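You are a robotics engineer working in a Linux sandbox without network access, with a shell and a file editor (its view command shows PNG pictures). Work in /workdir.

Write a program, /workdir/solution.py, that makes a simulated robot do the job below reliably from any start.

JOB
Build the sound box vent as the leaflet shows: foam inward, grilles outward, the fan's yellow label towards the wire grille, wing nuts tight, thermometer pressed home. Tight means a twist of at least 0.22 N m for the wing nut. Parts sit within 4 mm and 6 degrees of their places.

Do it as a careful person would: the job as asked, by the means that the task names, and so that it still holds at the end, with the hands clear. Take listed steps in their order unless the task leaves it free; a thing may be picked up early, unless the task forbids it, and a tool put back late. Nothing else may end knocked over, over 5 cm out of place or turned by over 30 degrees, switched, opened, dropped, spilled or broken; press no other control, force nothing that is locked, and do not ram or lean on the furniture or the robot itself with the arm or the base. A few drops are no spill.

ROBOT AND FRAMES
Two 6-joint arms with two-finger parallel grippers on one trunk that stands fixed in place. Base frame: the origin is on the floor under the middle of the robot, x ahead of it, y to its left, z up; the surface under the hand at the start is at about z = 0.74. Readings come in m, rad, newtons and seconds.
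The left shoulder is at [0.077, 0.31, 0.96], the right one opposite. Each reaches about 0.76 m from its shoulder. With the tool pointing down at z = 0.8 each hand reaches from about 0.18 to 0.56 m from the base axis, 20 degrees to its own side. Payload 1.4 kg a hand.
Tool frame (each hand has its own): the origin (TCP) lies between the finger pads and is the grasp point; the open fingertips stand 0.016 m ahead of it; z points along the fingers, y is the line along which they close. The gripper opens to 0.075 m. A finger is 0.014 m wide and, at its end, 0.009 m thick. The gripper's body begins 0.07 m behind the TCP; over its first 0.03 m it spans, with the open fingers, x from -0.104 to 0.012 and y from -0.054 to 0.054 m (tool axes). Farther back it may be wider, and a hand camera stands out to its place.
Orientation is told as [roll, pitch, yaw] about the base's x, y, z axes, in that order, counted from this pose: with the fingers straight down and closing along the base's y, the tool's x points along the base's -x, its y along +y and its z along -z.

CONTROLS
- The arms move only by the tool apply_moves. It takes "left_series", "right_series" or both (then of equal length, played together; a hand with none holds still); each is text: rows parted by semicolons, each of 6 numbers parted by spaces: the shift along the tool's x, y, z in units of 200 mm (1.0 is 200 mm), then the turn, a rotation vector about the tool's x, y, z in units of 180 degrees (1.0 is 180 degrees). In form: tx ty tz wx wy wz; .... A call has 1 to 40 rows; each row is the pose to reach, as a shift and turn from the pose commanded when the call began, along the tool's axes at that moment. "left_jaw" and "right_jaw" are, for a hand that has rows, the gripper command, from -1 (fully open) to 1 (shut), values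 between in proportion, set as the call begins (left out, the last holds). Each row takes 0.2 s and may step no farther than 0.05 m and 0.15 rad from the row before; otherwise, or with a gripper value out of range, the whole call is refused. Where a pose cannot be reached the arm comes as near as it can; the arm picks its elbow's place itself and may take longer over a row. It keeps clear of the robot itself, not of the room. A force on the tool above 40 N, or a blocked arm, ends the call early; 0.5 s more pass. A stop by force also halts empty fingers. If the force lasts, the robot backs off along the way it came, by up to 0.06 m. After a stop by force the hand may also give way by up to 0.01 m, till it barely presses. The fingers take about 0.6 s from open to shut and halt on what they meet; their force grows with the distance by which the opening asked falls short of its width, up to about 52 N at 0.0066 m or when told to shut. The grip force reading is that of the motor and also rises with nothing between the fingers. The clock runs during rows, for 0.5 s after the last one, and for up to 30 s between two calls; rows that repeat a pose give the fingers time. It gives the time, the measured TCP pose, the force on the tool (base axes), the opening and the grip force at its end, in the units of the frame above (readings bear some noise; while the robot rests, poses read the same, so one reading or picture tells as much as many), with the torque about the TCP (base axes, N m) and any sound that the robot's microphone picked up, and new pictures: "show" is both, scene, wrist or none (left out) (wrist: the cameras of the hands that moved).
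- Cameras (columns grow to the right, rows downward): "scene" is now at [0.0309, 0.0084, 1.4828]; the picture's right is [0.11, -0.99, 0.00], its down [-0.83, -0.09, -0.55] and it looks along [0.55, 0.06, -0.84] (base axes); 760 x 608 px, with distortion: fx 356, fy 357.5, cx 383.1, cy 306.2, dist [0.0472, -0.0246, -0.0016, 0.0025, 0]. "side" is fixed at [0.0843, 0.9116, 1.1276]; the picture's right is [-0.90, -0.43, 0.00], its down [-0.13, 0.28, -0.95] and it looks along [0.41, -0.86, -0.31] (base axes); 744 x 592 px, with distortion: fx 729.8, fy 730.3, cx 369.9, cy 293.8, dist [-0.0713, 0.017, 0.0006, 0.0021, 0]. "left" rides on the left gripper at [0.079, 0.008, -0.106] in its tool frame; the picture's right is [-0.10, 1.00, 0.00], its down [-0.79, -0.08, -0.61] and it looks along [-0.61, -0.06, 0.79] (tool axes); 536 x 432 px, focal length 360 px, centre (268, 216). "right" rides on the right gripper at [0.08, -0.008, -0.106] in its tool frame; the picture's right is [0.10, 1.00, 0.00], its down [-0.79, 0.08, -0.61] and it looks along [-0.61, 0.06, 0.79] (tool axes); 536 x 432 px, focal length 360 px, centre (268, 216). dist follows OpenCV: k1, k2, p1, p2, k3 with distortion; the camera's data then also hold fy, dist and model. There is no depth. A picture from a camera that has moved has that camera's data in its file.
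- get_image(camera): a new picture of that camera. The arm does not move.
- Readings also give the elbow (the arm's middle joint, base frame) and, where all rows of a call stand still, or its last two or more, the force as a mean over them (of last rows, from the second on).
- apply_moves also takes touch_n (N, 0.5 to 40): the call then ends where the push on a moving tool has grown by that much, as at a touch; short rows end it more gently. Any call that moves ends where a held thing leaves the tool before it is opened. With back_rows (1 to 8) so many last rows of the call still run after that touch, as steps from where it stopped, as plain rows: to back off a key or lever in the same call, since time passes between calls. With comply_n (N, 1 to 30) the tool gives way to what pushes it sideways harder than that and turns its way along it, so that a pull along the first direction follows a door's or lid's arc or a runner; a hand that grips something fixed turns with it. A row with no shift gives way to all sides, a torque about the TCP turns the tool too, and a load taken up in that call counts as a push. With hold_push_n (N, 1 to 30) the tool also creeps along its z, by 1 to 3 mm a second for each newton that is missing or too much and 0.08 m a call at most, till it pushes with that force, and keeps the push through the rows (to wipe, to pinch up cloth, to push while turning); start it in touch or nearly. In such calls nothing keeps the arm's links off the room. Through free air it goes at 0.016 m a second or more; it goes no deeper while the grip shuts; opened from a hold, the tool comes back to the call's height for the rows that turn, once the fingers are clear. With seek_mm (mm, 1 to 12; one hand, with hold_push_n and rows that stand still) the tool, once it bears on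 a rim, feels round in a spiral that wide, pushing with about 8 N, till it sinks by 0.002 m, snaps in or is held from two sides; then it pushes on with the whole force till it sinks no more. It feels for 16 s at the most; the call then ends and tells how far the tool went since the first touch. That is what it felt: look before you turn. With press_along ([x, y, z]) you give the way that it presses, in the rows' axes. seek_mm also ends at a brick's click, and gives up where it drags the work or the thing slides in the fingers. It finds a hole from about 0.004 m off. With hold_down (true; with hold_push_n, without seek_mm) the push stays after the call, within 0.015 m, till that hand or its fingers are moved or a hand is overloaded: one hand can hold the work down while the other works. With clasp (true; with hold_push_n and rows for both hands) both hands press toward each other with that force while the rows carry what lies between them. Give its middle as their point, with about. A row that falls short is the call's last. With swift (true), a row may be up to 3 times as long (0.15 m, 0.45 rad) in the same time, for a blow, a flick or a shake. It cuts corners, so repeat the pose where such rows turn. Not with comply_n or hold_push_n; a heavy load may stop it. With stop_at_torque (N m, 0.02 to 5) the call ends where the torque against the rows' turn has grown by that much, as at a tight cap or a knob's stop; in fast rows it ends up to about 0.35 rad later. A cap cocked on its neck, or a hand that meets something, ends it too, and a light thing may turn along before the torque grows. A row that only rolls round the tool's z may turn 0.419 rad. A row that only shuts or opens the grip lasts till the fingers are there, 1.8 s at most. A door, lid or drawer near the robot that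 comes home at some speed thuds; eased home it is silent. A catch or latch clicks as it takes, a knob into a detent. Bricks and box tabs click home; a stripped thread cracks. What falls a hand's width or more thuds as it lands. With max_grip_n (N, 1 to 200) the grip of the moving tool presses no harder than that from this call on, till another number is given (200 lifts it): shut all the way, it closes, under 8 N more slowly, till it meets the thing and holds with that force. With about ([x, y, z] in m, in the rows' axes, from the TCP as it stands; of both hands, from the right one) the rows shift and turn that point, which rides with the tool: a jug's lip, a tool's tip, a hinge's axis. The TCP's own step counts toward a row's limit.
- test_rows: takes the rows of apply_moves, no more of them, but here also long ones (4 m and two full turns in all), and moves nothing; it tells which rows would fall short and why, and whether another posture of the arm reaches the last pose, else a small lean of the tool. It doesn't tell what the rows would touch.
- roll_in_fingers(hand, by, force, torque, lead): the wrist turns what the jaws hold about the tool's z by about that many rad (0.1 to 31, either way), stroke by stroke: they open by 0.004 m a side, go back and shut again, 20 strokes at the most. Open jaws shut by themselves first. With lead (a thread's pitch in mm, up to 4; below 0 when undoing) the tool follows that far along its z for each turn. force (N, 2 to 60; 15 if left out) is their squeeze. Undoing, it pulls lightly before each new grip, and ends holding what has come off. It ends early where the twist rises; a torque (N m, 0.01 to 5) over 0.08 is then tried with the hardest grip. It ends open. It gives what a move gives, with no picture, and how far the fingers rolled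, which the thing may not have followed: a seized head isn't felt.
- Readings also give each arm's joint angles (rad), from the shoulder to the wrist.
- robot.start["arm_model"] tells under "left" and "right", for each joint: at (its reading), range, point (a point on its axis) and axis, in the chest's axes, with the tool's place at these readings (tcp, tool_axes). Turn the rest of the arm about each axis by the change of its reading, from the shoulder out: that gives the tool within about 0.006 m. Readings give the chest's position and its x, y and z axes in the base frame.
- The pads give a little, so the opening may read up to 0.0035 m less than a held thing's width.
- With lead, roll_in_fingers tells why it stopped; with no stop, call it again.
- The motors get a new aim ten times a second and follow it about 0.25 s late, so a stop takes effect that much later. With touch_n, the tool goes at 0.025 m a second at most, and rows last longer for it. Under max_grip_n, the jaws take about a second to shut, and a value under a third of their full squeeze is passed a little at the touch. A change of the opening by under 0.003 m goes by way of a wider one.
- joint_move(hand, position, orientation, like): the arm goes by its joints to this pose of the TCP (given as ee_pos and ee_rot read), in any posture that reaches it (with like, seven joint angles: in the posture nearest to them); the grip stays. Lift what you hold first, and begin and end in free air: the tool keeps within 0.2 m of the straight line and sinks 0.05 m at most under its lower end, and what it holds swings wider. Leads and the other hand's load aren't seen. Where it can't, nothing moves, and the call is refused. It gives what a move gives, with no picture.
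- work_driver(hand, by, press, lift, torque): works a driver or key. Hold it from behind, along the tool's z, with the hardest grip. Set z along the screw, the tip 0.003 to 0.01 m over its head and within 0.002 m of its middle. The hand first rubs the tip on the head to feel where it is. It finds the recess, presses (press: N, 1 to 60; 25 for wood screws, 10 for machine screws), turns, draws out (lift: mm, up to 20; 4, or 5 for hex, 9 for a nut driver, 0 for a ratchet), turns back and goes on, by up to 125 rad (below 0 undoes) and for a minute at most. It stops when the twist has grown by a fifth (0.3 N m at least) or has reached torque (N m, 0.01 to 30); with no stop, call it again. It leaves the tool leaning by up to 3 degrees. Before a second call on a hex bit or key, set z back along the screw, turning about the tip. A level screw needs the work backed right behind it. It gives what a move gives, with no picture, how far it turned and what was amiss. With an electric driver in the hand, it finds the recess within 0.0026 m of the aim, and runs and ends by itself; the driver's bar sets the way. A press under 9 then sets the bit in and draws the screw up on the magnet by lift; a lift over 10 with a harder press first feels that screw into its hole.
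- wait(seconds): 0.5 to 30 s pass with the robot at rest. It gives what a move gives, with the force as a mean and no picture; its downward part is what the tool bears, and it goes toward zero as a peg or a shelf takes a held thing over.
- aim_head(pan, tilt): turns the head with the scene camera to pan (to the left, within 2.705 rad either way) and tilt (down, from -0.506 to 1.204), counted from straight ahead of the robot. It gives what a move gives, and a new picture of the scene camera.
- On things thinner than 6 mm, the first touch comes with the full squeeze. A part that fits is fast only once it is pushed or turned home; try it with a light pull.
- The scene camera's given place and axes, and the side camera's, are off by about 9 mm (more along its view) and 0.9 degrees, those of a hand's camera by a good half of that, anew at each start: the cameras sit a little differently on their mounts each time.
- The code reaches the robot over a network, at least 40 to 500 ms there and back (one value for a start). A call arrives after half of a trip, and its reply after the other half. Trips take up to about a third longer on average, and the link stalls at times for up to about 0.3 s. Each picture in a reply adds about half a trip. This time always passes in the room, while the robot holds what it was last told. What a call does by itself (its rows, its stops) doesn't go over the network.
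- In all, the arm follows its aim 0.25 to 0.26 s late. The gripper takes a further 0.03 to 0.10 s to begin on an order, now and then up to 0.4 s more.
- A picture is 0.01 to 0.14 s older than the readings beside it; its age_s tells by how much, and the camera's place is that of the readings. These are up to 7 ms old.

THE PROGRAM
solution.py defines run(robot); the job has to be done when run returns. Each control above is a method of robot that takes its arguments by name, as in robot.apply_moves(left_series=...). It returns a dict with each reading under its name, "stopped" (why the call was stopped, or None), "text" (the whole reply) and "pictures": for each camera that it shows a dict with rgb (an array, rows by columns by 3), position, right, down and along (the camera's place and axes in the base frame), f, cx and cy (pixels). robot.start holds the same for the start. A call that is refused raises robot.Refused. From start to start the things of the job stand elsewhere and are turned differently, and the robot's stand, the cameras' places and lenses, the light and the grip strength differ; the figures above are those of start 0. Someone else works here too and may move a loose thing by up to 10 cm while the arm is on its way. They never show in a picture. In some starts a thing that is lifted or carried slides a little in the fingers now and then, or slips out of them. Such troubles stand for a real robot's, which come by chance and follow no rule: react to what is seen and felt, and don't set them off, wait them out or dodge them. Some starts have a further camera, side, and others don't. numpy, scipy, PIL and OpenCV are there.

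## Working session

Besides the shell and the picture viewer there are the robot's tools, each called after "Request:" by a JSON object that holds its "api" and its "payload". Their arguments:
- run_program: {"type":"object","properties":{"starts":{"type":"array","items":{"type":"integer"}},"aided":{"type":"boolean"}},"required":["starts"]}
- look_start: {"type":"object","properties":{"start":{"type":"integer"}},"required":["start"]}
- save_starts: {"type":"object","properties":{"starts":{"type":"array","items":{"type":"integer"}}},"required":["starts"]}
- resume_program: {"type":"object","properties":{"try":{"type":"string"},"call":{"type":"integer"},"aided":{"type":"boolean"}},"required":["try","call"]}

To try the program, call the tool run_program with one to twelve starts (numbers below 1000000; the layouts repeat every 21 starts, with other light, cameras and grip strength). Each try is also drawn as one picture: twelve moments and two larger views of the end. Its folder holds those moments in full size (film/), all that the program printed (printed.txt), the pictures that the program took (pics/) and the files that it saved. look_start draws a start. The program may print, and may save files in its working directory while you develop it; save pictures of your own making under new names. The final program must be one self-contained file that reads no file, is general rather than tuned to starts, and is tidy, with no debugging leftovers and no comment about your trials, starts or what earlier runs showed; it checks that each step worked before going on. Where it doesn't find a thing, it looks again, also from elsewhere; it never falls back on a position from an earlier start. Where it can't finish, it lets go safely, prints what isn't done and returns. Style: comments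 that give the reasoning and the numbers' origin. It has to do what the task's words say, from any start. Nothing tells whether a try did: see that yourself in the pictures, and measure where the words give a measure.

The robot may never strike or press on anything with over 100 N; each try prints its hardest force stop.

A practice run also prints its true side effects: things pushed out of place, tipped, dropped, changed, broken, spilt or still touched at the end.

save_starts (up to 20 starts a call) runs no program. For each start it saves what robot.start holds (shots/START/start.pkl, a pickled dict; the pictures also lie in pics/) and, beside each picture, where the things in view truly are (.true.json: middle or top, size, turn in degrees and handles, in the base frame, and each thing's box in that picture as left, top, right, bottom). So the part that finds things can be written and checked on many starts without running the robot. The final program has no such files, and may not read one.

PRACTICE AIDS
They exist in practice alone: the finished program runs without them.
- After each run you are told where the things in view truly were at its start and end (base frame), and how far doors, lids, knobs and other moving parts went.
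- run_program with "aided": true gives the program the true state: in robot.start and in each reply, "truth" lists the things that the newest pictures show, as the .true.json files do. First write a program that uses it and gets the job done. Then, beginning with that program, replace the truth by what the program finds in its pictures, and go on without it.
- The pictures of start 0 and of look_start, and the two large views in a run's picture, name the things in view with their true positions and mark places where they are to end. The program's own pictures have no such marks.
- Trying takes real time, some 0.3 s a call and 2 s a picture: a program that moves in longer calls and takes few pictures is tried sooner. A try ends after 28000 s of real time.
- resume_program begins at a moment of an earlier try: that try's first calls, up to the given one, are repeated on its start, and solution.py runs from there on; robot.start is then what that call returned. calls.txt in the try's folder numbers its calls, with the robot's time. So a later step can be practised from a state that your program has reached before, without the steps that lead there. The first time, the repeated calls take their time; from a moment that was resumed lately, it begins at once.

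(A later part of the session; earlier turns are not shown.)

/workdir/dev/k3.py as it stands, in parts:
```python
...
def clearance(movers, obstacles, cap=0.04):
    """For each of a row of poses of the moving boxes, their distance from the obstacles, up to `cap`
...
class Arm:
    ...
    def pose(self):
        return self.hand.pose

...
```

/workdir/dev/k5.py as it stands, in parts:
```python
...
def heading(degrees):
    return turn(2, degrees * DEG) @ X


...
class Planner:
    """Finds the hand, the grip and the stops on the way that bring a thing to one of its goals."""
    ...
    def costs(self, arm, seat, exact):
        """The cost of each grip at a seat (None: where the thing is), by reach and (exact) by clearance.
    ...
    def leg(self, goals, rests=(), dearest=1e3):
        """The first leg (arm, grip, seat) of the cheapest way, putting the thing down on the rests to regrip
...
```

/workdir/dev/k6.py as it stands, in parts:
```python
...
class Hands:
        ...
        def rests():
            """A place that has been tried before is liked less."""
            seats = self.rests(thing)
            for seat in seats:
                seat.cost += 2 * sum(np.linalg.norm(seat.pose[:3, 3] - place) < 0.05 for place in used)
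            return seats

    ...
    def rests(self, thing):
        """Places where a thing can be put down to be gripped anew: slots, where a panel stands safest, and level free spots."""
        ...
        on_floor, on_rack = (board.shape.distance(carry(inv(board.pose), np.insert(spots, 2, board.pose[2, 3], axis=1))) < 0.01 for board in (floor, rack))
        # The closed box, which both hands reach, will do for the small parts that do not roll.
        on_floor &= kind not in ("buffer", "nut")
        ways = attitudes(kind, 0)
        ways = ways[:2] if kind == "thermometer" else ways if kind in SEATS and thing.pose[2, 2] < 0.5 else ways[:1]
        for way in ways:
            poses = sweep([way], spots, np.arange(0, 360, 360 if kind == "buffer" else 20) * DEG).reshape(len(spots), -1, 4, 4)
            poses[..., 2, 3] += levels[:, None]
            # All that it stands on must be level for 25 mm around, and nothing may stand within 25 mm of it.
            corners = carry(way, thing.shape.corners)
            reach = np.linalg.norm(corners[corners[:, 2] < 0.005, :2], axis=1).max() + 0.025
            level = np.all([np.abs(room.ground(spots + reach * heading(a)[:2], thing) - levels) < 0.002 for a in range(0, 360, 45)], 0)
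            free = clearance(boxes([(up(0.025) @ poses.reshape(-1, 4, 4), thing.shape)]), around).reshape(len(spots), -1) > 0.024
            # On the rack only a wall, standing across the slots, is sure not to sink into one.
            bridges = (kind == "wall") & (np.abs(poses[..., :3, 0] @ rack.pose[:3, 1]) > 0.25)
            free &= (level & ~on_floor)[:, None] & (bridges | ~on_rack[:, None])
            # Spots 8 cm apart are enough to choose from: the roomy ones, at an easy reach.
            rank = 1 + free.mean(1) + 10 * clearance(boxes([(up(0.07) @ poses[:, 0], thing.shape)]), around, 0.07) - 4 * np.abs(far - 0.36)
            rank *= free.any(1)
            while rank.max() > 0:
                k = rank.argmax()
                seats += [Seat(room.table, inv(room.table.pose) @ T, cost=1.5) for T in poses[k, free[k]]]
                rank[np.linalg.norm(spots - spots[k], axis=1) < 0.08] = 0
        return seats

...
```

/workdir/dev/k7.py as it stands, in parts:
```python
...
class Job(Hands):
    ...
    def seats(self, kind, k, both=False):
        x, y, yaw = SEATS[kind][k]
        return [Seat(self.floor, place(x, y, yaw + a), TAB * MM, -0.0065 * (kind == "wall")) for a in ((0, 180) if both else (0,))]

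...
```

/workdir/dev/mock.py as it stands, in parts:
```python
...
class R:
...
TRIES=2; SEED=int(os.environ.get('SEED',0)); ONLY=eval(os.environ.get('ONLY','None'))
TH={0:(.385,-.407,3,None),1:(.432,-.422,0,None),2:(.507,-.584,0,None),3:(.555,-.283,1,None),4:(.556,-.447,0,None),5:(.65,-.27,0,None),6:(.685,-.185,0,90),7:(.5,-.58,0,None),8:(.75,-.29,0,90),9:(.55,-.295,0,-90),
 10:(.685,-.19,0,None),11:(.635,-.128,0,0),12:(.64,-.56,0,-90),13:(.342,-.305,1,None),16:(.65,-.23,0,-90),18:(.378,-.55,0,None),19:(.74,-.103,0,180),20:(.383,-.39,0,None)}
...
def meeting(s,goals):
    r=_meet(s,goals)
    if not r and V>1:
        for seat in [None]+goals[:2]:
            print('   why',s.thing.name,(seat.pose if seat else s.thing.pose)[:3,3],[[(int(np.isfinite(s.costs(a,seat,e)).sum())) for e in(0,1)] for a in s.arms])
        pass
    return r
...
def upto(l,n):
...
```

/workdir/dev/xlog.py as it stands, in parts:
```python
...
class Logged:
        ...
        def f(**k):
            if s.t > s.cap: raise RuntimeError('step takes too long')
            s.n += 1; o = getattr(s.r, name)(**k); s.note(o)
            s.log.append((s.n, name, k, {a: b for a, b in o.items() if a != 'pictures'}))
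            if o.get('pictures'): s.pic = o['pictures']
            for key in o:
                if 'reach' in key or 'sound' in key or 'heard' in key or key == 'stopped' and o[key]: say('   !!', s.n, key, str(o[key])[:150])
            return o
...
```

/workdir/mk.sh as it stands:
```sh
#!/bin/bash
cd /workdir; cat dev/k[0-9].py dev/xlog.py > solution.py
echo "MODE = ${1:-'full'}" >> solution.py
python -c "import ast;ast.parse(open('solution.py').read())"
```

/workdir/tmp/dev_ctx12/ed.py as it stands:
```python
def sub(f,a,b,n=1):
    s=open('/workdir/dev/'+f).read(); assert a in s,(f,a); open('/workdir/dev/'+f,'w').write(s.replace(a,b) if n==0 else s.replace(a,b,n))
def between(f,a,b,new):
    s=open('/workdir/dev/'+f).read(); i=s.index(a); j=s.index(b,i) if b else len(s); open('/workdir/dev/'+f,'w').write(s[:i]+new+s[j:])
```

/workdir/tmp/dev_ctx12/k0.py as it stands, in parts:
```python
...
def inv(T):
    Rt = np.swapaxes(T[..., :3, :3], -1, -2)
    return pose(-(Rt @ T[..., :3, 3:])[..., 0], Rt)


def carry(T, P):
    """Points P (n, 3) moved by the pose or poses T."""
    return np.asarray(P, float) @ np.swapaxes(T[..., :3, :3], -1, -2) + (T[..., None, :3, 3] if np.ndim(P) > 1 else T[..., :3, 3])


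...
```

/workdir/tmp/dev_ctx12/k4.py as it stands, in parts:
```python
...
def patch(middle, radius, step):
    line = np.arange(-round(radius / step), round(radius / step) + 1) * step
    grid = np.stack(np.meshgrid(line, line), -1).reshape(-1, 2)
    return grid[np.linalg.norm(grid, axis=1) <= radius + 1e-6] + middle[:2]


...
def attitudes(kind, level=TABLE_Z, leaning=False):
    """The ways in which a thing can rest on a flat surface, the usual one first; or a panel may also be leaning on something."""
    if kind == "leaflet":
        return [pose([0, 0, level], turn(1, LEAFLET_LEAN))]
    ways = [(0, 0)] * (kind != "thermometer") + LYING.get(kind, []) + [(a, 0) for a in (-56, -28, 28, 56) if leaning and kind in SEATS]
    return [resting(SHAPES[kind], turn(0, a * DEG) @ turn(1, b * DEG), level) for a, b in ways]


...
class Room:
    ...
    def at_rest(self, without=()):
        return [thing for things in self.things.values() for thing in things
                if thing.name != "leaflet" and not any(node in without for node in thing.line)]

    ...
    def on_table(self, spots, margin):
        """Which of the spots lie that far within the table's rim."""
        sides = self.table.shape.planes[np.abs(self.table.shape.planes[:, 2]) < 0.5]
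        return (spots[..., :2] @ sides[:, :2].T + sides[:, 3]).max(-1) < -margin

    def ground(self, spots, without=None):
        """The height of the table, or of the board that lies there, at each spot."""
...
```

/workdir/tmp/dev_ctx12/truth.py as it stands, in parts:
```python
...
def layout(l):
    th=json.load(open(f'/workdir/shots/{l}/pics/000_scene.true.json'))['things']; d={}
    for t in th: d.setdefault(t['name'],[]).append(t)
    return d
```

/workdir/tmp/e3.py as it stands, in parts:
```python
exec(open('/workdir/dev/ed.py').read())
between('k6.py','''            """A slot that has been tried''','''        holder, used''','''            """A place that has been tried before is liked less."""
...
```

```bash
cd /workdir; export OMP_NUM_THREADS=1 OPENBLAS_NUM_THREADS=1; cut -c1-200 tmp/mock_17.txt | head -30; python - <<'E'
import cv2,glob
ims=[cv2.imread(glob.glob(f'/workdir/shots/{n}/pics/*scene.png')[0]) for n in (14,15,17,0)]
import numpy as np
cv2.imwrite('/workdir/tmp/a.png',np.vstack([np.hstack([cv2.resize(i,(950,760)) for i in ims[k:k+2]]) for k in (0,2)]))
E
```

```text
  plan baffle ((left [0.0 0.0 72.3] [0.3 0.0 -1.0] floor385,-54,-2)) 2.67 2 0
  plan baffle ((left [0.0 0.0 72.3] [0.0 0.0 -1.0] floor359,-4,-2)) 3.63 2 0
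  plan baffle ((left [0.0 3.3 79.3] [-0.0 -0.4 -0.9] floor389,45,-2)) 4.36 2 0
  TROUBLE the fan cannot be reached 47
  TROUBLE the fan cannot be reached 48
  plan filter ((left [0.0 0.0 73.0] [0.1 0.0 -1.0] floor376,94,-2)) 2.54 2 0
  plan louvre ((left [-33.0 1.5 73.0] [-0.1 -0.0 -1.0] floor317,-4,88) (right [-33.0 1.5 73.0] [0.5 0.0 -0.8] floor378,134,-2)) 8.26 9 0
  plan louvre ((right [-33.0 1.5 73.0] [0.5 0.0 -0.8] floor378,134,-2)) 4.70 2 0
  plan grille ((left [33.0 1.5 73.0] [-0.4 -0.0 -0.9] floor368,-146,178)) 3.97 2 0
  plan wall ((left [-60.0 2.2 73.0] [0.1 0.0 -1.0] floor317,-4,-92)) 3.01 2 0
  plan wall ((left [0.0 2.2 73.0] [0.1 0.0 -1.0] table420,325,100) (left [0.0 2.2 73.0] [-0.4 -0.0 -0.9] floor429,-8,88)) 7.16 3 0
  plan wall ((left [0.0 2.2 73.0] [-0.4 -0.0 -0.9] floor429,-8,88)) 3.22 2 0
  plan lid ((left [-3.0 0.0 32.0] [0.6 0.0 -0.8] floor373,-6,-92)) 8.82 4 8.00
   elbow 37.69
  plan drag [590.0 0.0] 0.008 0 ()
  plan lid ((left [-3.0 0.0 32.0] [0.6 0.0 -0.8] floor373,-6,-92)) 8.82 4 8.00
   elbow 37.69
  plan drag [590.0 0.0] 0.008 0 ()
  plan lid ((left [-3.0 0.0 32.0] [0.6 0.0 -0.8] floor373,-6,-92)) 8.82 4 8.00
   elbow 37.69
  plan lid ((left [-3.0 0.0 32.0] [0.6 0.0 -0.8] floor373,-6,-92)) 8.82 4 8.00
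  plan buffer ((right [0.0 -0.1 18.1] [0.0 0.1 -1.0] floor295,-141,-92)) 4.89 4 0
  plan buffer ((right [-0.1 -0.1 18.1] [0.1 0.1 -1.0] floor441,-146,-92)) 4.93 3 0
  plan buffer ((right [0.0 -4.2 17.5] [0.0 0.1 -1.0] floor305,134,-92)) 5.28 2 0
  plan buffer ((right [-2.9 -3.4 19.1] [0.3 0.3 -0.9] table370,100,0) (left [-0.1 0.1 18.1] [0.1 -0.1 -1.0] floor451,129,-92)) 11.55 6 0
  plan buffer ((left [-0.1 0.1 18.1] [0.1 -0.1 -1.0] floor451,129,-92)) 4.97 2 0
  plan nut ((right [2.0 0.0 18.6] [0.0 0.0 -1.0] floor295,-141,128)) 3.23 2 0
  plan nut ((right [2.0 0.0 18.6] [0.0 0.0 -1.0] floor441,-146,108)) 3.34 2 0
17 bafL bafL bafL RAKE RAKE filL louL louR griL walL walL walL RAKE RAKE lidL bufR bufR bufR bufR bufL nutR nutR [(6, 'the fan cannot be reached')] calls 340 rows 3834 cpu 32
```

View /workdir/tmp/a.png

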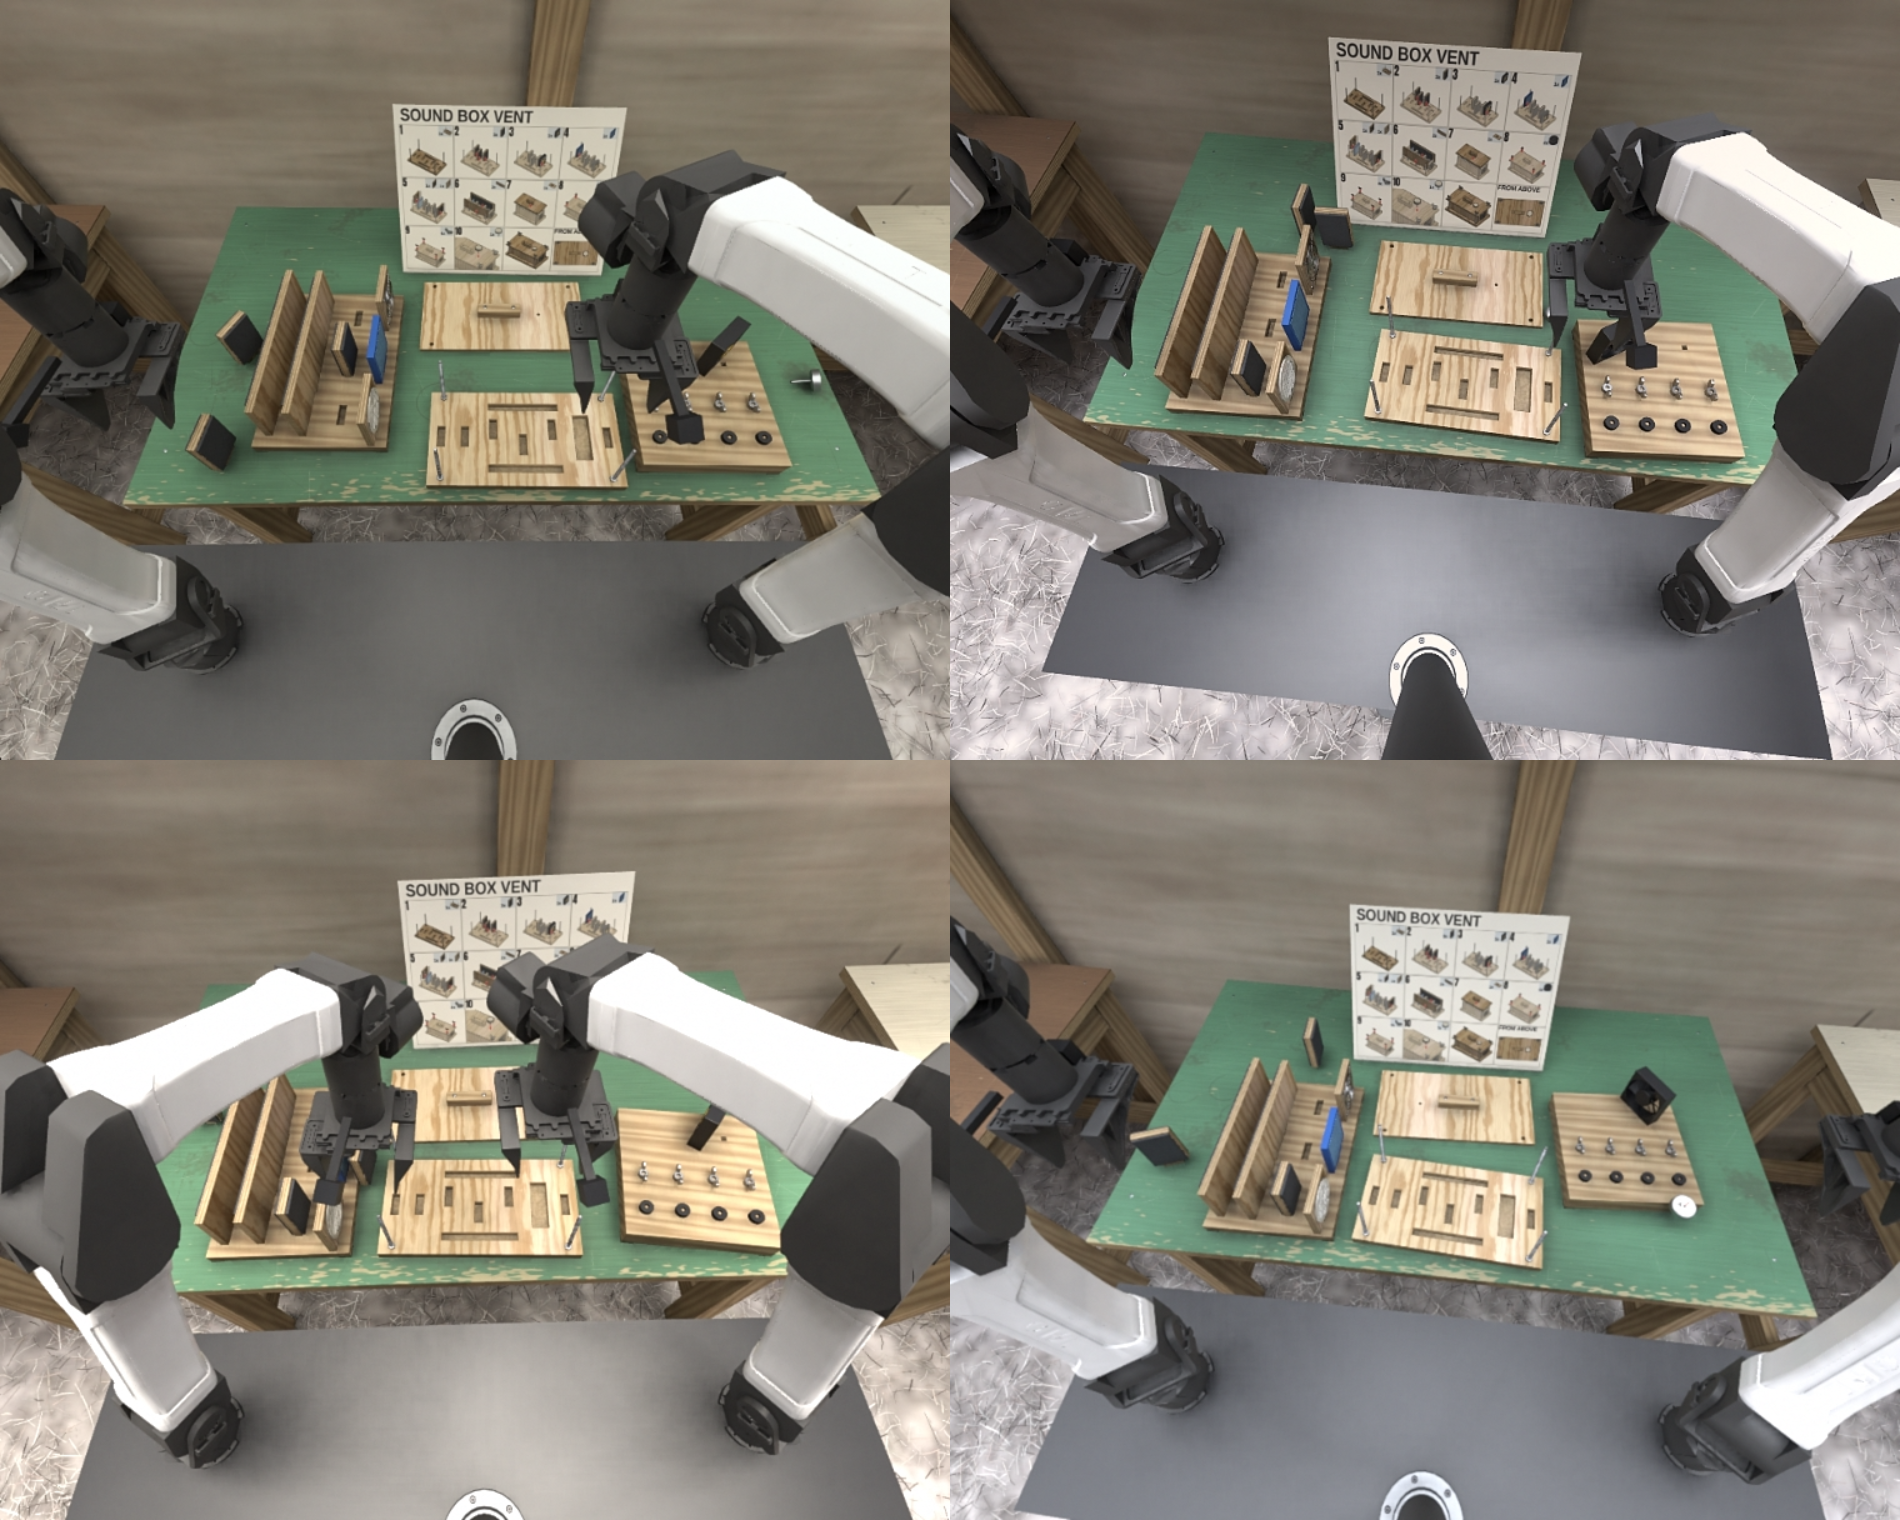

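```bash
cd /workdir; export OMP_NUM_THREADS=1 OPENBLAS_NUM_THREADS=1; cat dev/truth.py; cat > tmp/h2.py <<'E'
import sys; sys.argv=['x','1']
exec(open('/workdir/dev/mock.py').read())
R.n=R.rows=0
job=upto(17,6); f=job.room.things['fan'][0]; print(f.pose, job.room.things['tray'][0].pose, job.room.things['thermometer'][0].pose, layout(17)['cooling fan'])
p=Planner(job.room,f)
for a in p.arms:
    print(a.name,[np.isfinite(p.costs(a,s,e)).sum() for s in [None]+job.seats('fan',0) for e in (0,1)])
E
python tmp/h2.py
```

```text
import json
def layout(l):
    th=json.load(open(f'/workdir/shots/{l}/pics/000_scene.true.json'))['things']; d={}
    for t in th: d.setdefault(t['name'],[]).append(t)
    return d
[[ 0.8   0.6   0.    0.49]
 [-0.6   0.8   0.   -0.4 ]
 [ 0.    0.    1.    0.79]
 [ 0.    0.    0.    1.  ]] [[ 0.99  0.12  0.    0.41]
 [-0.12  0.99  0.   -0.36]
 [ 0.    0.    1.    0.78]
 [ 0.    0.    0.    1.  ]] [[ 0.93 -0.01 -0.36  0.62]
 [-0.36 -0.03 -0.93 -0.39]
 [ 0.    1.   -0.03  0.76]
 [ 0.    0.    0.    1.  ]] [{'name': 'cooling fan', 'centre': [0.488, -0.395, 0.818], 'size': [0.08, 0.025, 0.08], 'yaw': 143.0, 'tilt': 0, 'foot_top_z': [0.778, 0.858], 'box': [549, 276, 581, 313]}]
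left [np.int64(0), np.int64(0), np.int64(40), np.int64(8)]
right [np.int64(80), np.int64(41), np.int64(44), np.int64(9)]
```

```bash
cd /workdir; export OMP_NUM_THREADS=1 OPENBLAS_NUM_THREADS=1; cat > tmp/h2.py <<'E'
import sys; sys.argv=['x','1']
exec(open('/workdir/dev/mock.py').read())
R.n=R.rows=0
job=upto(17,6); f=job.room.things['fan'][0]
p=Planner(job.room,f); G=job.seats('fan',0)
print(p.leg(G,dearest=7)); rs=job.rests(f); print(len(rs),{(s.parent.name,*np.round(s.pose[:3,3]*1e3)) for s in rs})
print(p.leg(G,rs))
for a in p.arms:
  for s in [None]+G:
    c=p.costs(a,s,True); print(a.name,s is None,[(k,*np.round(p.ways.pose[k,:3,3]*1e3),*np.round(p.ways.pose[k,:3,2],1),round(c[k],1)) for k in np.flatnonzero(np.isfinite(c))][:12] if s else np.flatnonzero(np.isfinite(c)))
print(p.meeting(G))
E
python tmp/h2.py | sed 's/np.float64//g;s/np.int64//g' | cut -c1-1200; ONLY="(6,7)" ./mockall.sh 1 17; cat tmp/mock_17.txt | cut -c1-200
```

```text
None
2 {('floor', (370.0), (-104.0), (758.0))}
None
left True []
left False [((119), (0.0), (0.0), (56.0), (-0.6), (-0.0), (-0.8), (2.4)), ((122), (0.0), (0.0), (56.0), (-0.5), (-0.0), (-0.8), (1.7)), ((129), (-29.0), (0.0), (56.0), (-0.4), (-0.0), (-0.9), (2.8)), ((130), (0.0), (0.0), (56.0), (-0.4), (-0.0), (-0.9), (1.3)), ((131), (29.0), (0.0), (56.0), (-0.4), (-0.0), (-0.9), (1.5)), ((133), (0.0), (0.0), (56.0), (-0.3), (-0.0), (-1.0), (1.4)), ((134), (29.0), (0.0), (56.0), (-0.3), (-0.0), (-1.0), (1.2)), ((142), (29.0), (0.0), (56.0), (-0.1), (-0.0), (-1.0), (1.5))]
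right True [ 17  18  29  42  45  46  47  53  54  55  56  57  58  64  65  66  67  68  69  75  76  77  78  79  80  86  87  88  89  90  91 116 140 143 151 154 162 165 173 176 184]
right False [((119), (0.0), (0.0), (56.0), (-0.6), (-0.0), (-0.8), (2.4)), ((122), (0.0), (0.0), (56.0), (-0.5), (-0.0), (-0.8), (1.6)), ((129), (-29.0), (0.0), (56.0), (-0.4), (-0.0), (-0.9), (2.5)), ((130), (0.0), (0.0), (56.0), (-0.4), (-0.0), (-0.9), (1.2)), ((131), (29.0), (0.0), (56.0), (-0.4), (-0.0), (-0.9), (1.4)), ((133), (0.0), (0.0), (56.0), (-0.3), (-0.0), (-1.0), (1.1)), ((134), (29.0), (0.0), (56.0), (-0.3), (-0.0), (-1.0), (1.1)), ((142), (29.0), (0.0), (56.0), (-0.1), (-0.0), (-1.0), (1.0)), ((145), (29.0), (0.0), (56.0), (0.0), (0.0), (-1.0), (1.0))]
  meeting right [-0.0 -1.0 -0.0 0.7 0.0 -0.7] [-0.0 -1.0 -0.0 -0.4 -0.0 -0.9] [394.9 46.0 948.5] 0.67 [24.7 13.0 114.1 12.4 45.2 -77.5] [-61.2 -0.1 123.1 14.6 43.8 -25.3]
(<__main__.Arm object at 0x7f5f8e852210>, Grip(pose=array([[ 0.67, -0.  ,  0.74, -0.03],
       [-0.  , -1.  ,  0.  ,  0.  ],
       [ 0.74, -0.  , -0.67,  0.06],
       [ 0.  ,  0.  ,  0.  ,  1.  ]]), width=(0.02492), cost=(1.4990277777777776), skew=(-0.6283185307179586)), <__main__.Arm object at 0x7f5f8e5c5160>, Grip(pose=array([[ 0.91, -0.  , -0.41,  0.03],
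       [ 0.  , -1.  , -0.  ,  0.  ],
       [-0.41, -0.  , -0.91,  0.06],
       [ 0.  ,  0.  ,  0.  ,  1.  ]]), width=(0.02492), cost=(0.6456944444444443), skew=0.0), array([[-0.48, -0.52, -0.71,  0.39],
       [ 0.87, -0.41, -0.29,  0.05],
       [-0.14, -0.75,  0.65,  0.95],
       [ 0.  ,  0.  ,  0.  ,  1.  ]]))
17 RAKE RAKE [(6, 'the fan cannot be reached')] calls 3 rows 41 cpu 7
  TROUBLE the fan cannot be reached 1
  TROUBLE the fan cannot be reached 3
17 RAKE RAKE [(6, 'the fan cannot be reached')] calls 3 rows 41 cpu 7
```

```bash
cd /workdir; export OMP_NUM_THREADS=1 OPENBLAS_NUM_THREADS=1; grep -l "meeting" runs/*/out.txt; grep -n "def ground" -A14 dev/k4.py; cat > tmp/e4.py <<'E'
exec(open('/workdir/dev/ed.py').read())
between('k6.py','''            # All that it stands on must be level for 25 mm''','''            free = clearance(''','''            # All that it stands on should be level for 25 mm around; at a pinch, 35 mm around its middle will do.
            # Nothing may stand within 25 mm of it.
            corners = carry(way, thing.shape.corners)
            wide = np.linalg.norm(corners[corners[:, 2] < 0.005, :2], axis=1).max() + 0.025
            ample, level = (np.all([np.abs(room.ground(spots + reach * heading(a)[:2], thing) - levels) < 0.002 for a in range(0, 360, 45)], 0)
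                            for reach in (wide, min(wide, 0.035)))
''')
sub('k6.py','''rank = 1 + free.mean(1) + 10''','''rank = 1 + 2 * ample + free.mean(1) + 10''')
sub('k6.py','''inv(room.table.pose) @ T, cost=1.5)''','''inv(room.table.pose) @ T, cost=1.5 if ample[k] else 4)''')
sub('mock.py',"1:(.432,-.422,0,None),","1:(.432,-.422,0,None),14:(.475,-.62,0,None),")
E
python tmp/e4.py; time ONLY="(2,13)" ./mockall.sh 1 $(seq 0 20)
```

```text
runs/020_start55/out.txt
runs/025_start133/out.txt
runs/026_start156/out.txt
runs/029_start199/out.txt
130:    def ground(self, spots, without=None):
131-        """The height of the table, or of the board that lies there, at each spot."""
132-        level = np.full(len(spots), TABLE_Z)
133-        for board in self.at_rest([without]):
134-            if board.name in BOARDS:
135-                corners = board.shape.corners[:8]
136-                local = carry(inv(board.pose), np.insert(spots, 2, board.pose[2, 3], axis=1))[:, :2]
137-                over = ((local > corners.min(0)[:2]) & (local < corners.max(0)[:2])).all(1)
138-                level = np.where(over, np.maximum(level, board.pose[2, 3] + corners[:, 2].max()), level)
139-        return level
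140-
141-    def slots(self, kind):
142-        """The slots, as (board, pose on it), in which a panel of this kind can stand."""
143-        rack, floor = self.things["rack"][0], self.things["floor"][0]
144-        if kind == "wall":
0 bafL bafL bafL fanR filL louL louL griL walL walL walL lidL lidL lidL [] calls 210 rows 2324 cpu 21
1 floL bafL bafL bafL fanR fanR filL louL louL griL walL walL walL lidL lidL [] calls 218 rows 2354 cpu 21
2 floR bafR bafL bafL fanR filL louL griL griR walL walL walL lidR lidR [] calls 212 rows 2425 cpu 20
3 floL bafL bafL bafL fanR filL louL louL griL walL walL lidL [] calls 181 rows 1961 cpu 9
4 floL bafL bafL bafL fanR fanR filL louL louL griL walL walL walL RAKE lidL [] calls 216 rows 2328 cpu 20
5 floR bafL bafL bafL fanR filL louL louR griL walL walL walL RAKE lidR [] calls 206 rows 2396 cpu 22
6 floL bafL bafL bafL fanR filL louL louL griL walL walL walL RAKE RAKE lidL lidL [] calls 220 rows 2385 cpu 24
7 floR bafL bafL bafL bafL fanR filL louL louR griL walL walL walL RAKE RAKE lidR lidR [] calls 238 rows 2711 cpu 24
8 floR bafL bafL bafL bafL fanR filL louL louR griL griR walL walL walL RAKE lidR lidR [] calls 249 rows 2853 cpu 22
9 floR bafL bafL bafL bafL bafL bafL fanR filL louL louR griL griR walL walL walL lidR [] calls 259 rows 2941 cpu 40
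10 floL bafL bafL bafL bafL fanR filL louL louL griL walL walL walL lidL lidL [] calls 220 rows 2390 cpu 18
11 floL bafL bafL bafL fanR fanR filL louL louL griL walL walL walL lidL lidL [] calls 220 rows 2366 cpu 17
12 floR bafL bafL bafL STAND fanL fanL filL louL louL griL walL walL walL RAKE lidL lidL [] calls 240 rows 2791 cpu 23
13 floR bafL bafL bafL fanR filL louL louR griL griR walL walL walL lidR lidR [] calls 226 rows 2645 cpu 16
14 bafL bafL bafL fanR filL louL louR griL griR walL walL walL lidR lidR [] calls 217 rows 2509 cpu 16
15 bafL bafL bafL fanR filL louL louR griL walL walL walL lidL lidL [] calls 200 rows 2303 cpu 18
16 floL bafL bafL bafL fanR filL louL louL griL walL walL walL lidL lidL [] calls 204 rows 2242 cpu 14
17 bafL bafL bafL RAKE RAKE filL louL louR griL walL walL walL RAKE RAKE lidL [(6, 'the fan cannot be reached')] calls 179 rows 2063 cpu 26
18 floR bafR bafL bafL fanR fanR filL louL louR griL griR walL walL walL RAKE lidR lidR [] calls 251 rows 2910 cpu 20
19 floL bafL bafL bafL bafL fanR fanL filL louL griL griL walL walL walL RAKE lidL lidL [] calls 239 rows 2619 cpu 26
20 floR bafL bafL bafL bafL fanR fanR filL louL louR griL griR walL walL walL RAKE lidR [] calls 252 rows 2900 cpu 23
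real	3m52.121s
user	6m53.049s
sys	0m37.135s
```

```bash
cd /workdir; export OMP_NUM_THREADS=1 OPENBLAS_NUM_THREADS=1; cat > tmp/h2.py <<'E'
import sys; sys.argv=['x','1']
exec(open('/workdir/dev/mock.py').read())
R.n=R.rows=0
job=upto(17,6); f=job.room.things['fan'][0]; room=job.room
p=Planner(job.room,f); G=job.seats('fan',0)
rs=job.rests(f); print(len(rs),{(s.parent.name,s.cost,*np.round(s.pose[:3,3]*1e3)) for s in rs})
print(room.table.pose, room.table.shape.corners.min(0),room.table.shape.corners.max(0))
print([(t.name,np.round(t.pose[:3,3]*1e3)) for t in room.at_rest()])
spots=patch(np.array([0.42, 0]), 0.7, 0.025); print(spots.min(0),spots.max(0),room.on_table(np.array([[.49,-.4],[.49,-.45],[.49,-.5],[.49,-.55]]),.06))
print(attitudes('fan',0)[0])
E
python tmp/h2.py | sed 's/np.float64//g;s/np.int64//g' | cut -c1-1500; grep -n "def patch" -A8 dev/k4.py; for r in 020_start55 025_start133 026_start156 029_start199; do grep -A22 -m1 "meeting" runs/$r/out.txt | grep "meeting\|met\|TROUB\|width" | cut -c1-110; done
```

```text
2 {('floor', 0.0, (370.0), (-104.0), (758.0))}
[[1.   0.   0.   0.  ]
 [0.   1.   0.   0.  ]
 [0.   0.   1.   0.74]
 [0.   0.   0.   1.  ]] [ 0.23 -0.54 -0.03] [0.5  0.53 0.  ]
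[('rack', array([460., 225., 758.])), ('tray', array([ 412., -359.,  778.])), ('filter', array([460., 225., 760.])), ('louvre', array([342., 225., 760.])), ('grille', array([578., 225., 760.])), ('wall', array([460., 340., 760.])), ('wall', array([460., 395., 760.])), ('buffer', array([ 348., -268.,  778.])), ('buffer', array([ 341., -323.,  778.])), ('buffer', array([ 334., -377.,  778.])), ('buffer', array([ 328., -432.,  778.])), ('nut', array([ 407., -275.,  778.])), ('nut', array([ 401., -330.,  778.])), ('nut', array([ 394., -385.,  778.])), ('nut', array([ 387., -439.,  778.])), ('floor', array([373.,  -6., 758.])), ('lid', array([590.,   0., 740.])), ('fan', array([ 488., -395.,  790.])), ('baffle', array([385., -54., 758.])), ('baffle', array([389.,  45., 758.])), ('baffle', array([359.,  -4., 758.])), ('thermometer', array([ 618., -394.,  760.]))]
[-0.28 -0.7 ] [1.12 0.7 ] [False False False False]
[[1.   0.   0.   0.  ]
 [0.   1.   0.   0.  ]
 [0.   0.   1.   0.01]
 [0.   0.   0.   1.  ]]
12:def patch(middle, radius, step):
13-    line = np.arange(-round(radius / step), round(radius / step) + 1) * step
14-    grid = np.stack(np.meshgrid(line, line), -1).reshape(-1, 2)
15-    return grid[np.linalg.norm(grid, axis=1) <= radius + 1e-6] + middle[:2]
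16-
17-
18-def resting(shape, R, level):
19-    """The pose with attitude R at which a shape's lowest corner lies at the given level."""
20-    return pose([0, 0, level - (shape.corners @ R.T)[:, 2].min()], R)
  meeting left [0.0 1.0 0.0 0.1 0.0 -1.0] [0.0 1.0 0.0 0.5 0.0 -0.8] [441.4 -100.0 903.1] 0.50 [-30.3 16.4 108
   width 0.0159 0.0164 grip off [1.0 0.1 -0.7] [0.0 0.1 -0.1]
   met 0.08834
  TROUBLE the hands do not find each other 112
  meeting right [-0.0 1.0 0.0 0.7 -0.0 -0.7] [-0.0 -1.0 -0.0 -0.6 -0.0 -0.8] [379.9 61.2 1006.6] 0.64 [57.0 -2
  TROUBLE the wall does not show in the fingers 282
  TROUBLE the wall does not show in the fingers 286
  meeting right [-0.0 1.0 0.0 0.7 -0.0 -0.7] [-0.0 -1.0 -0.0 -0.6 -0.0 -0.8] [371.8 142.5 906.4] 0.67 [47.4 16
  meeting left [1.0 0.0 0.0 0.0 -0.8 0.6] [0.0 1.0 0.0 0.3 0.0 -1.0] [287.0 46.3 933.4] 0.59 [-37.3 -10.8 139.
   width 0.0587 0.06 grip off [-0.9 -0.2 0.8] [-0.1 -0.2 -0.1]
   met 0.65
   met 0.66
   width 0.0197 0.021 grip off [-0.7 0.9 -0.3] [-0.1 -0.3 0.1]
  meeting left [1.0 0.0 0.0 0.0 1.0 0.1] [0.0 1.0 0.0 -0.4 -0.0 -0.9] [317.5 41.8 959.8] 0.34 [-19.2 10.6 123.
   width 0.0588 0.06 grip off [0.8 0.1 0.7] [0.0 0.2 -0.1]
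   met 0.59
   met 0.56
   width 0.0197 0.021 grip off [0.1 -0.4 0.4] [0.2 -0.0 0.2]
```

```bash
cd /workdir; ./mk.sh; cp dev/*.py tmp/dev_ctx12/
```

```text
(no output)
```

Request:
{"api": "run_program", "payload": {"starts": [246,248]}}

```text
start 246: the program ran to its end; ended at 1026 s after 348 calls; force stops 0; side effects: none; picture: runs/034_start246/film.png
truly, at the start (base frame, m): vent floor middle [0.376, -0.026, 0.807], turned -92.0 degrees; side wall middle [0.444, 0.444, 0.797], turned 2.0 degrees; side wall middle [0.445, 0.389, 0.797], turned 2.0 degrees; foam baffle middle [0.342, 0.325, 0.797], turned 2.0 degrees; foam baffle middle [0.686, 0.307, 0.788], turned 175.0 degrees; foam baffle middle [0.657, 0.243, 0.788], turned 91.0 degrees; louvre panel middle [0.331, 0.267, 0.797], turned 2.0 degrees; wire grille panel middle [0.567, 0.273, 0.797], turned 2.0 degrees; blue dust filter middle [0.449, 0.271, 0.797], turned 2.0 degrees; cooling fan middle [0.449, -0.264, 0.818], turned 122.0 degrees; vent lid middle [0.59, 0.0, 0.755], turned -90.0 degrees; rubber buffer middle [0.314, -0.257, 0.782], turned -87.0 degrees; rubber buffer middle [0.317, -0.312, 0.782], turned -87.0 degrees; rubber buffer middle [0.32, -0.367, 0.782], turned -87.0 degrees; rubber buffer middle [0.324, -0.422, 0.782], turned -87.0 degrees; wing nut middle [0.374, -0.254, 0.787], turned 3.0 degrees
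truly, at the end (base frame, m): vent floor middle [0.372, -0.025, 0.807], turned -91.0 degrees; side wall middle [0.368, 0.327, 0.768], turned 101.0 degrees; side wall middle [0.319, -0.024, 0.795], turned -91.0 degrees; foam baffle middle [0.385, -0.074, 0.795], turned -1.0 degrees; foam baffle middle [0.388, 0.026, 0.795], turned 178.0 degrees; foam baffle middle [0.358, -0.023, 0.795], turned -1.0 degrees; louvre panel middle [0.375, 0.116, 0.795], turned 178.0 degrees; wire grille panel middle [0.369, -0.167, 0.795], turned -1.0 degrees; blue dust filter middle [0.375, 0.075, 0.795], turned -1.0 degrees; cooling fan middle [0.37, -0.123, 0.786], turned -2.0 degrees; vent lid middle [0.59, 0.0, 0.755], turned -90.0 degrees; rubber buffer middle [0.314, -0.257, 0.782], turned -87.0 degrees; rubber buffer middle [0.317, -0.312, 0.782], turned -87.0 degrees; rubber buffer middle [0.32, -0.367, 0.782], turned -87.0 degrees; rubber buffer middle [0.324, -0.422, 0.782], turned -87.0 degrees; wing nut middle [0.374, -0.254, 0.787], turned 3.0 degrees

start 248: the program ran to its end; ended at 2464 s after 1054 calls; force stops 0; side effects: none; picture: runs/034_start248/film.png
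truly, at the start (base frame, m): vent floor middle [0.373, -0.006, 0.807], turned -92.0 degrees; side wall middle [0.46, 0.397, 0.797], turned 0.0 degrees; side wall middle [0.46, 0.342, 0.797], turned 0.0 degrees; foam baffle middle [0.355, 0.282, 0.797], turned 0.0 degrees; foam baffle middle [0.567, 0.497, 0.788], turned 87.0 degrees; foam baffle middle [0.446, 0.186, 0.788], turned -6.0 degrees; louvre panel middle [0.342, 0.224, 0.797], turned 0.0 degrees; wire grille panel middle [0.578, 0.224, 0.797], turned 0.0 degrees; blue dust filter middle [0.46, 0.225, 0.797], turned 0.0 degrees; cooling fan middle [0.488, -0.395, 0.818], turned 143.0 degrees; vent lid middle [0.59, 0.0, 0.755], turned -90.0 degrees; rubber buffer middle [0.348, -0.268, 0.782], turned -97.0 degrees; rubber buffer middle [0.341, -0.322, 0.782], turned -97.0 degrees; rubber buffer middle [0.334, -0.377, 0.782], turned -97.0 degrees; rubber buffer middle [0.328, -0.432, 0.782], turned -97.0 degrees; wing nut middle [0.408, -0.275, 0.787], turned -7.0 degrees
truly, at the end (base frame, m): vent floor middle [0.374, 0.0, 0.807], turned -92.0 degrees; side wall middle [0.428, -0.002, 0.795], turned 88.0 degrees; side wall middle [0.32, 0.002, 0.795], turned -92.0 degrees; foam baffle middle [0.386, -0.049, 0.795], turned -2.0 degrees; foam baffle middle [0.39, 0.051, 0.795], turned 178.0 degrees; foam baffle middle [0.36, 0.002, 0.795], turned -2.0 degrees; louvre panel middle [0.379, 0.141, 0.795], turned 178.0 degrees; wire grille panel middle [0.369, -0.141, 0.795], turned -2.0 degrees; blue dust filter middle [0.378, 0.1, 0.795], turned -2.0 degrees; cooling fan middle [0.37, -0.098, 0.786], turned -2.0 degrees; vent lid middle [0.374, 0.0, 0.858], turned -92.0 degrees; rubber buffer middle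 [0.295, -0.135, 0.856], turned 178.0 degrees; rubber buffer middle [0.441, -0.141, 0.856], turned 177.0 degrees; rubber buffer middle [0.306, 0.14, 0.856], turned 152.0 degrees; rubber buffer middle [0.452, 0.135, 0.856], turned 175.0 degrees; wing nut middle [0.296, -0.135, 0.87], turned 52.0 degrees
```

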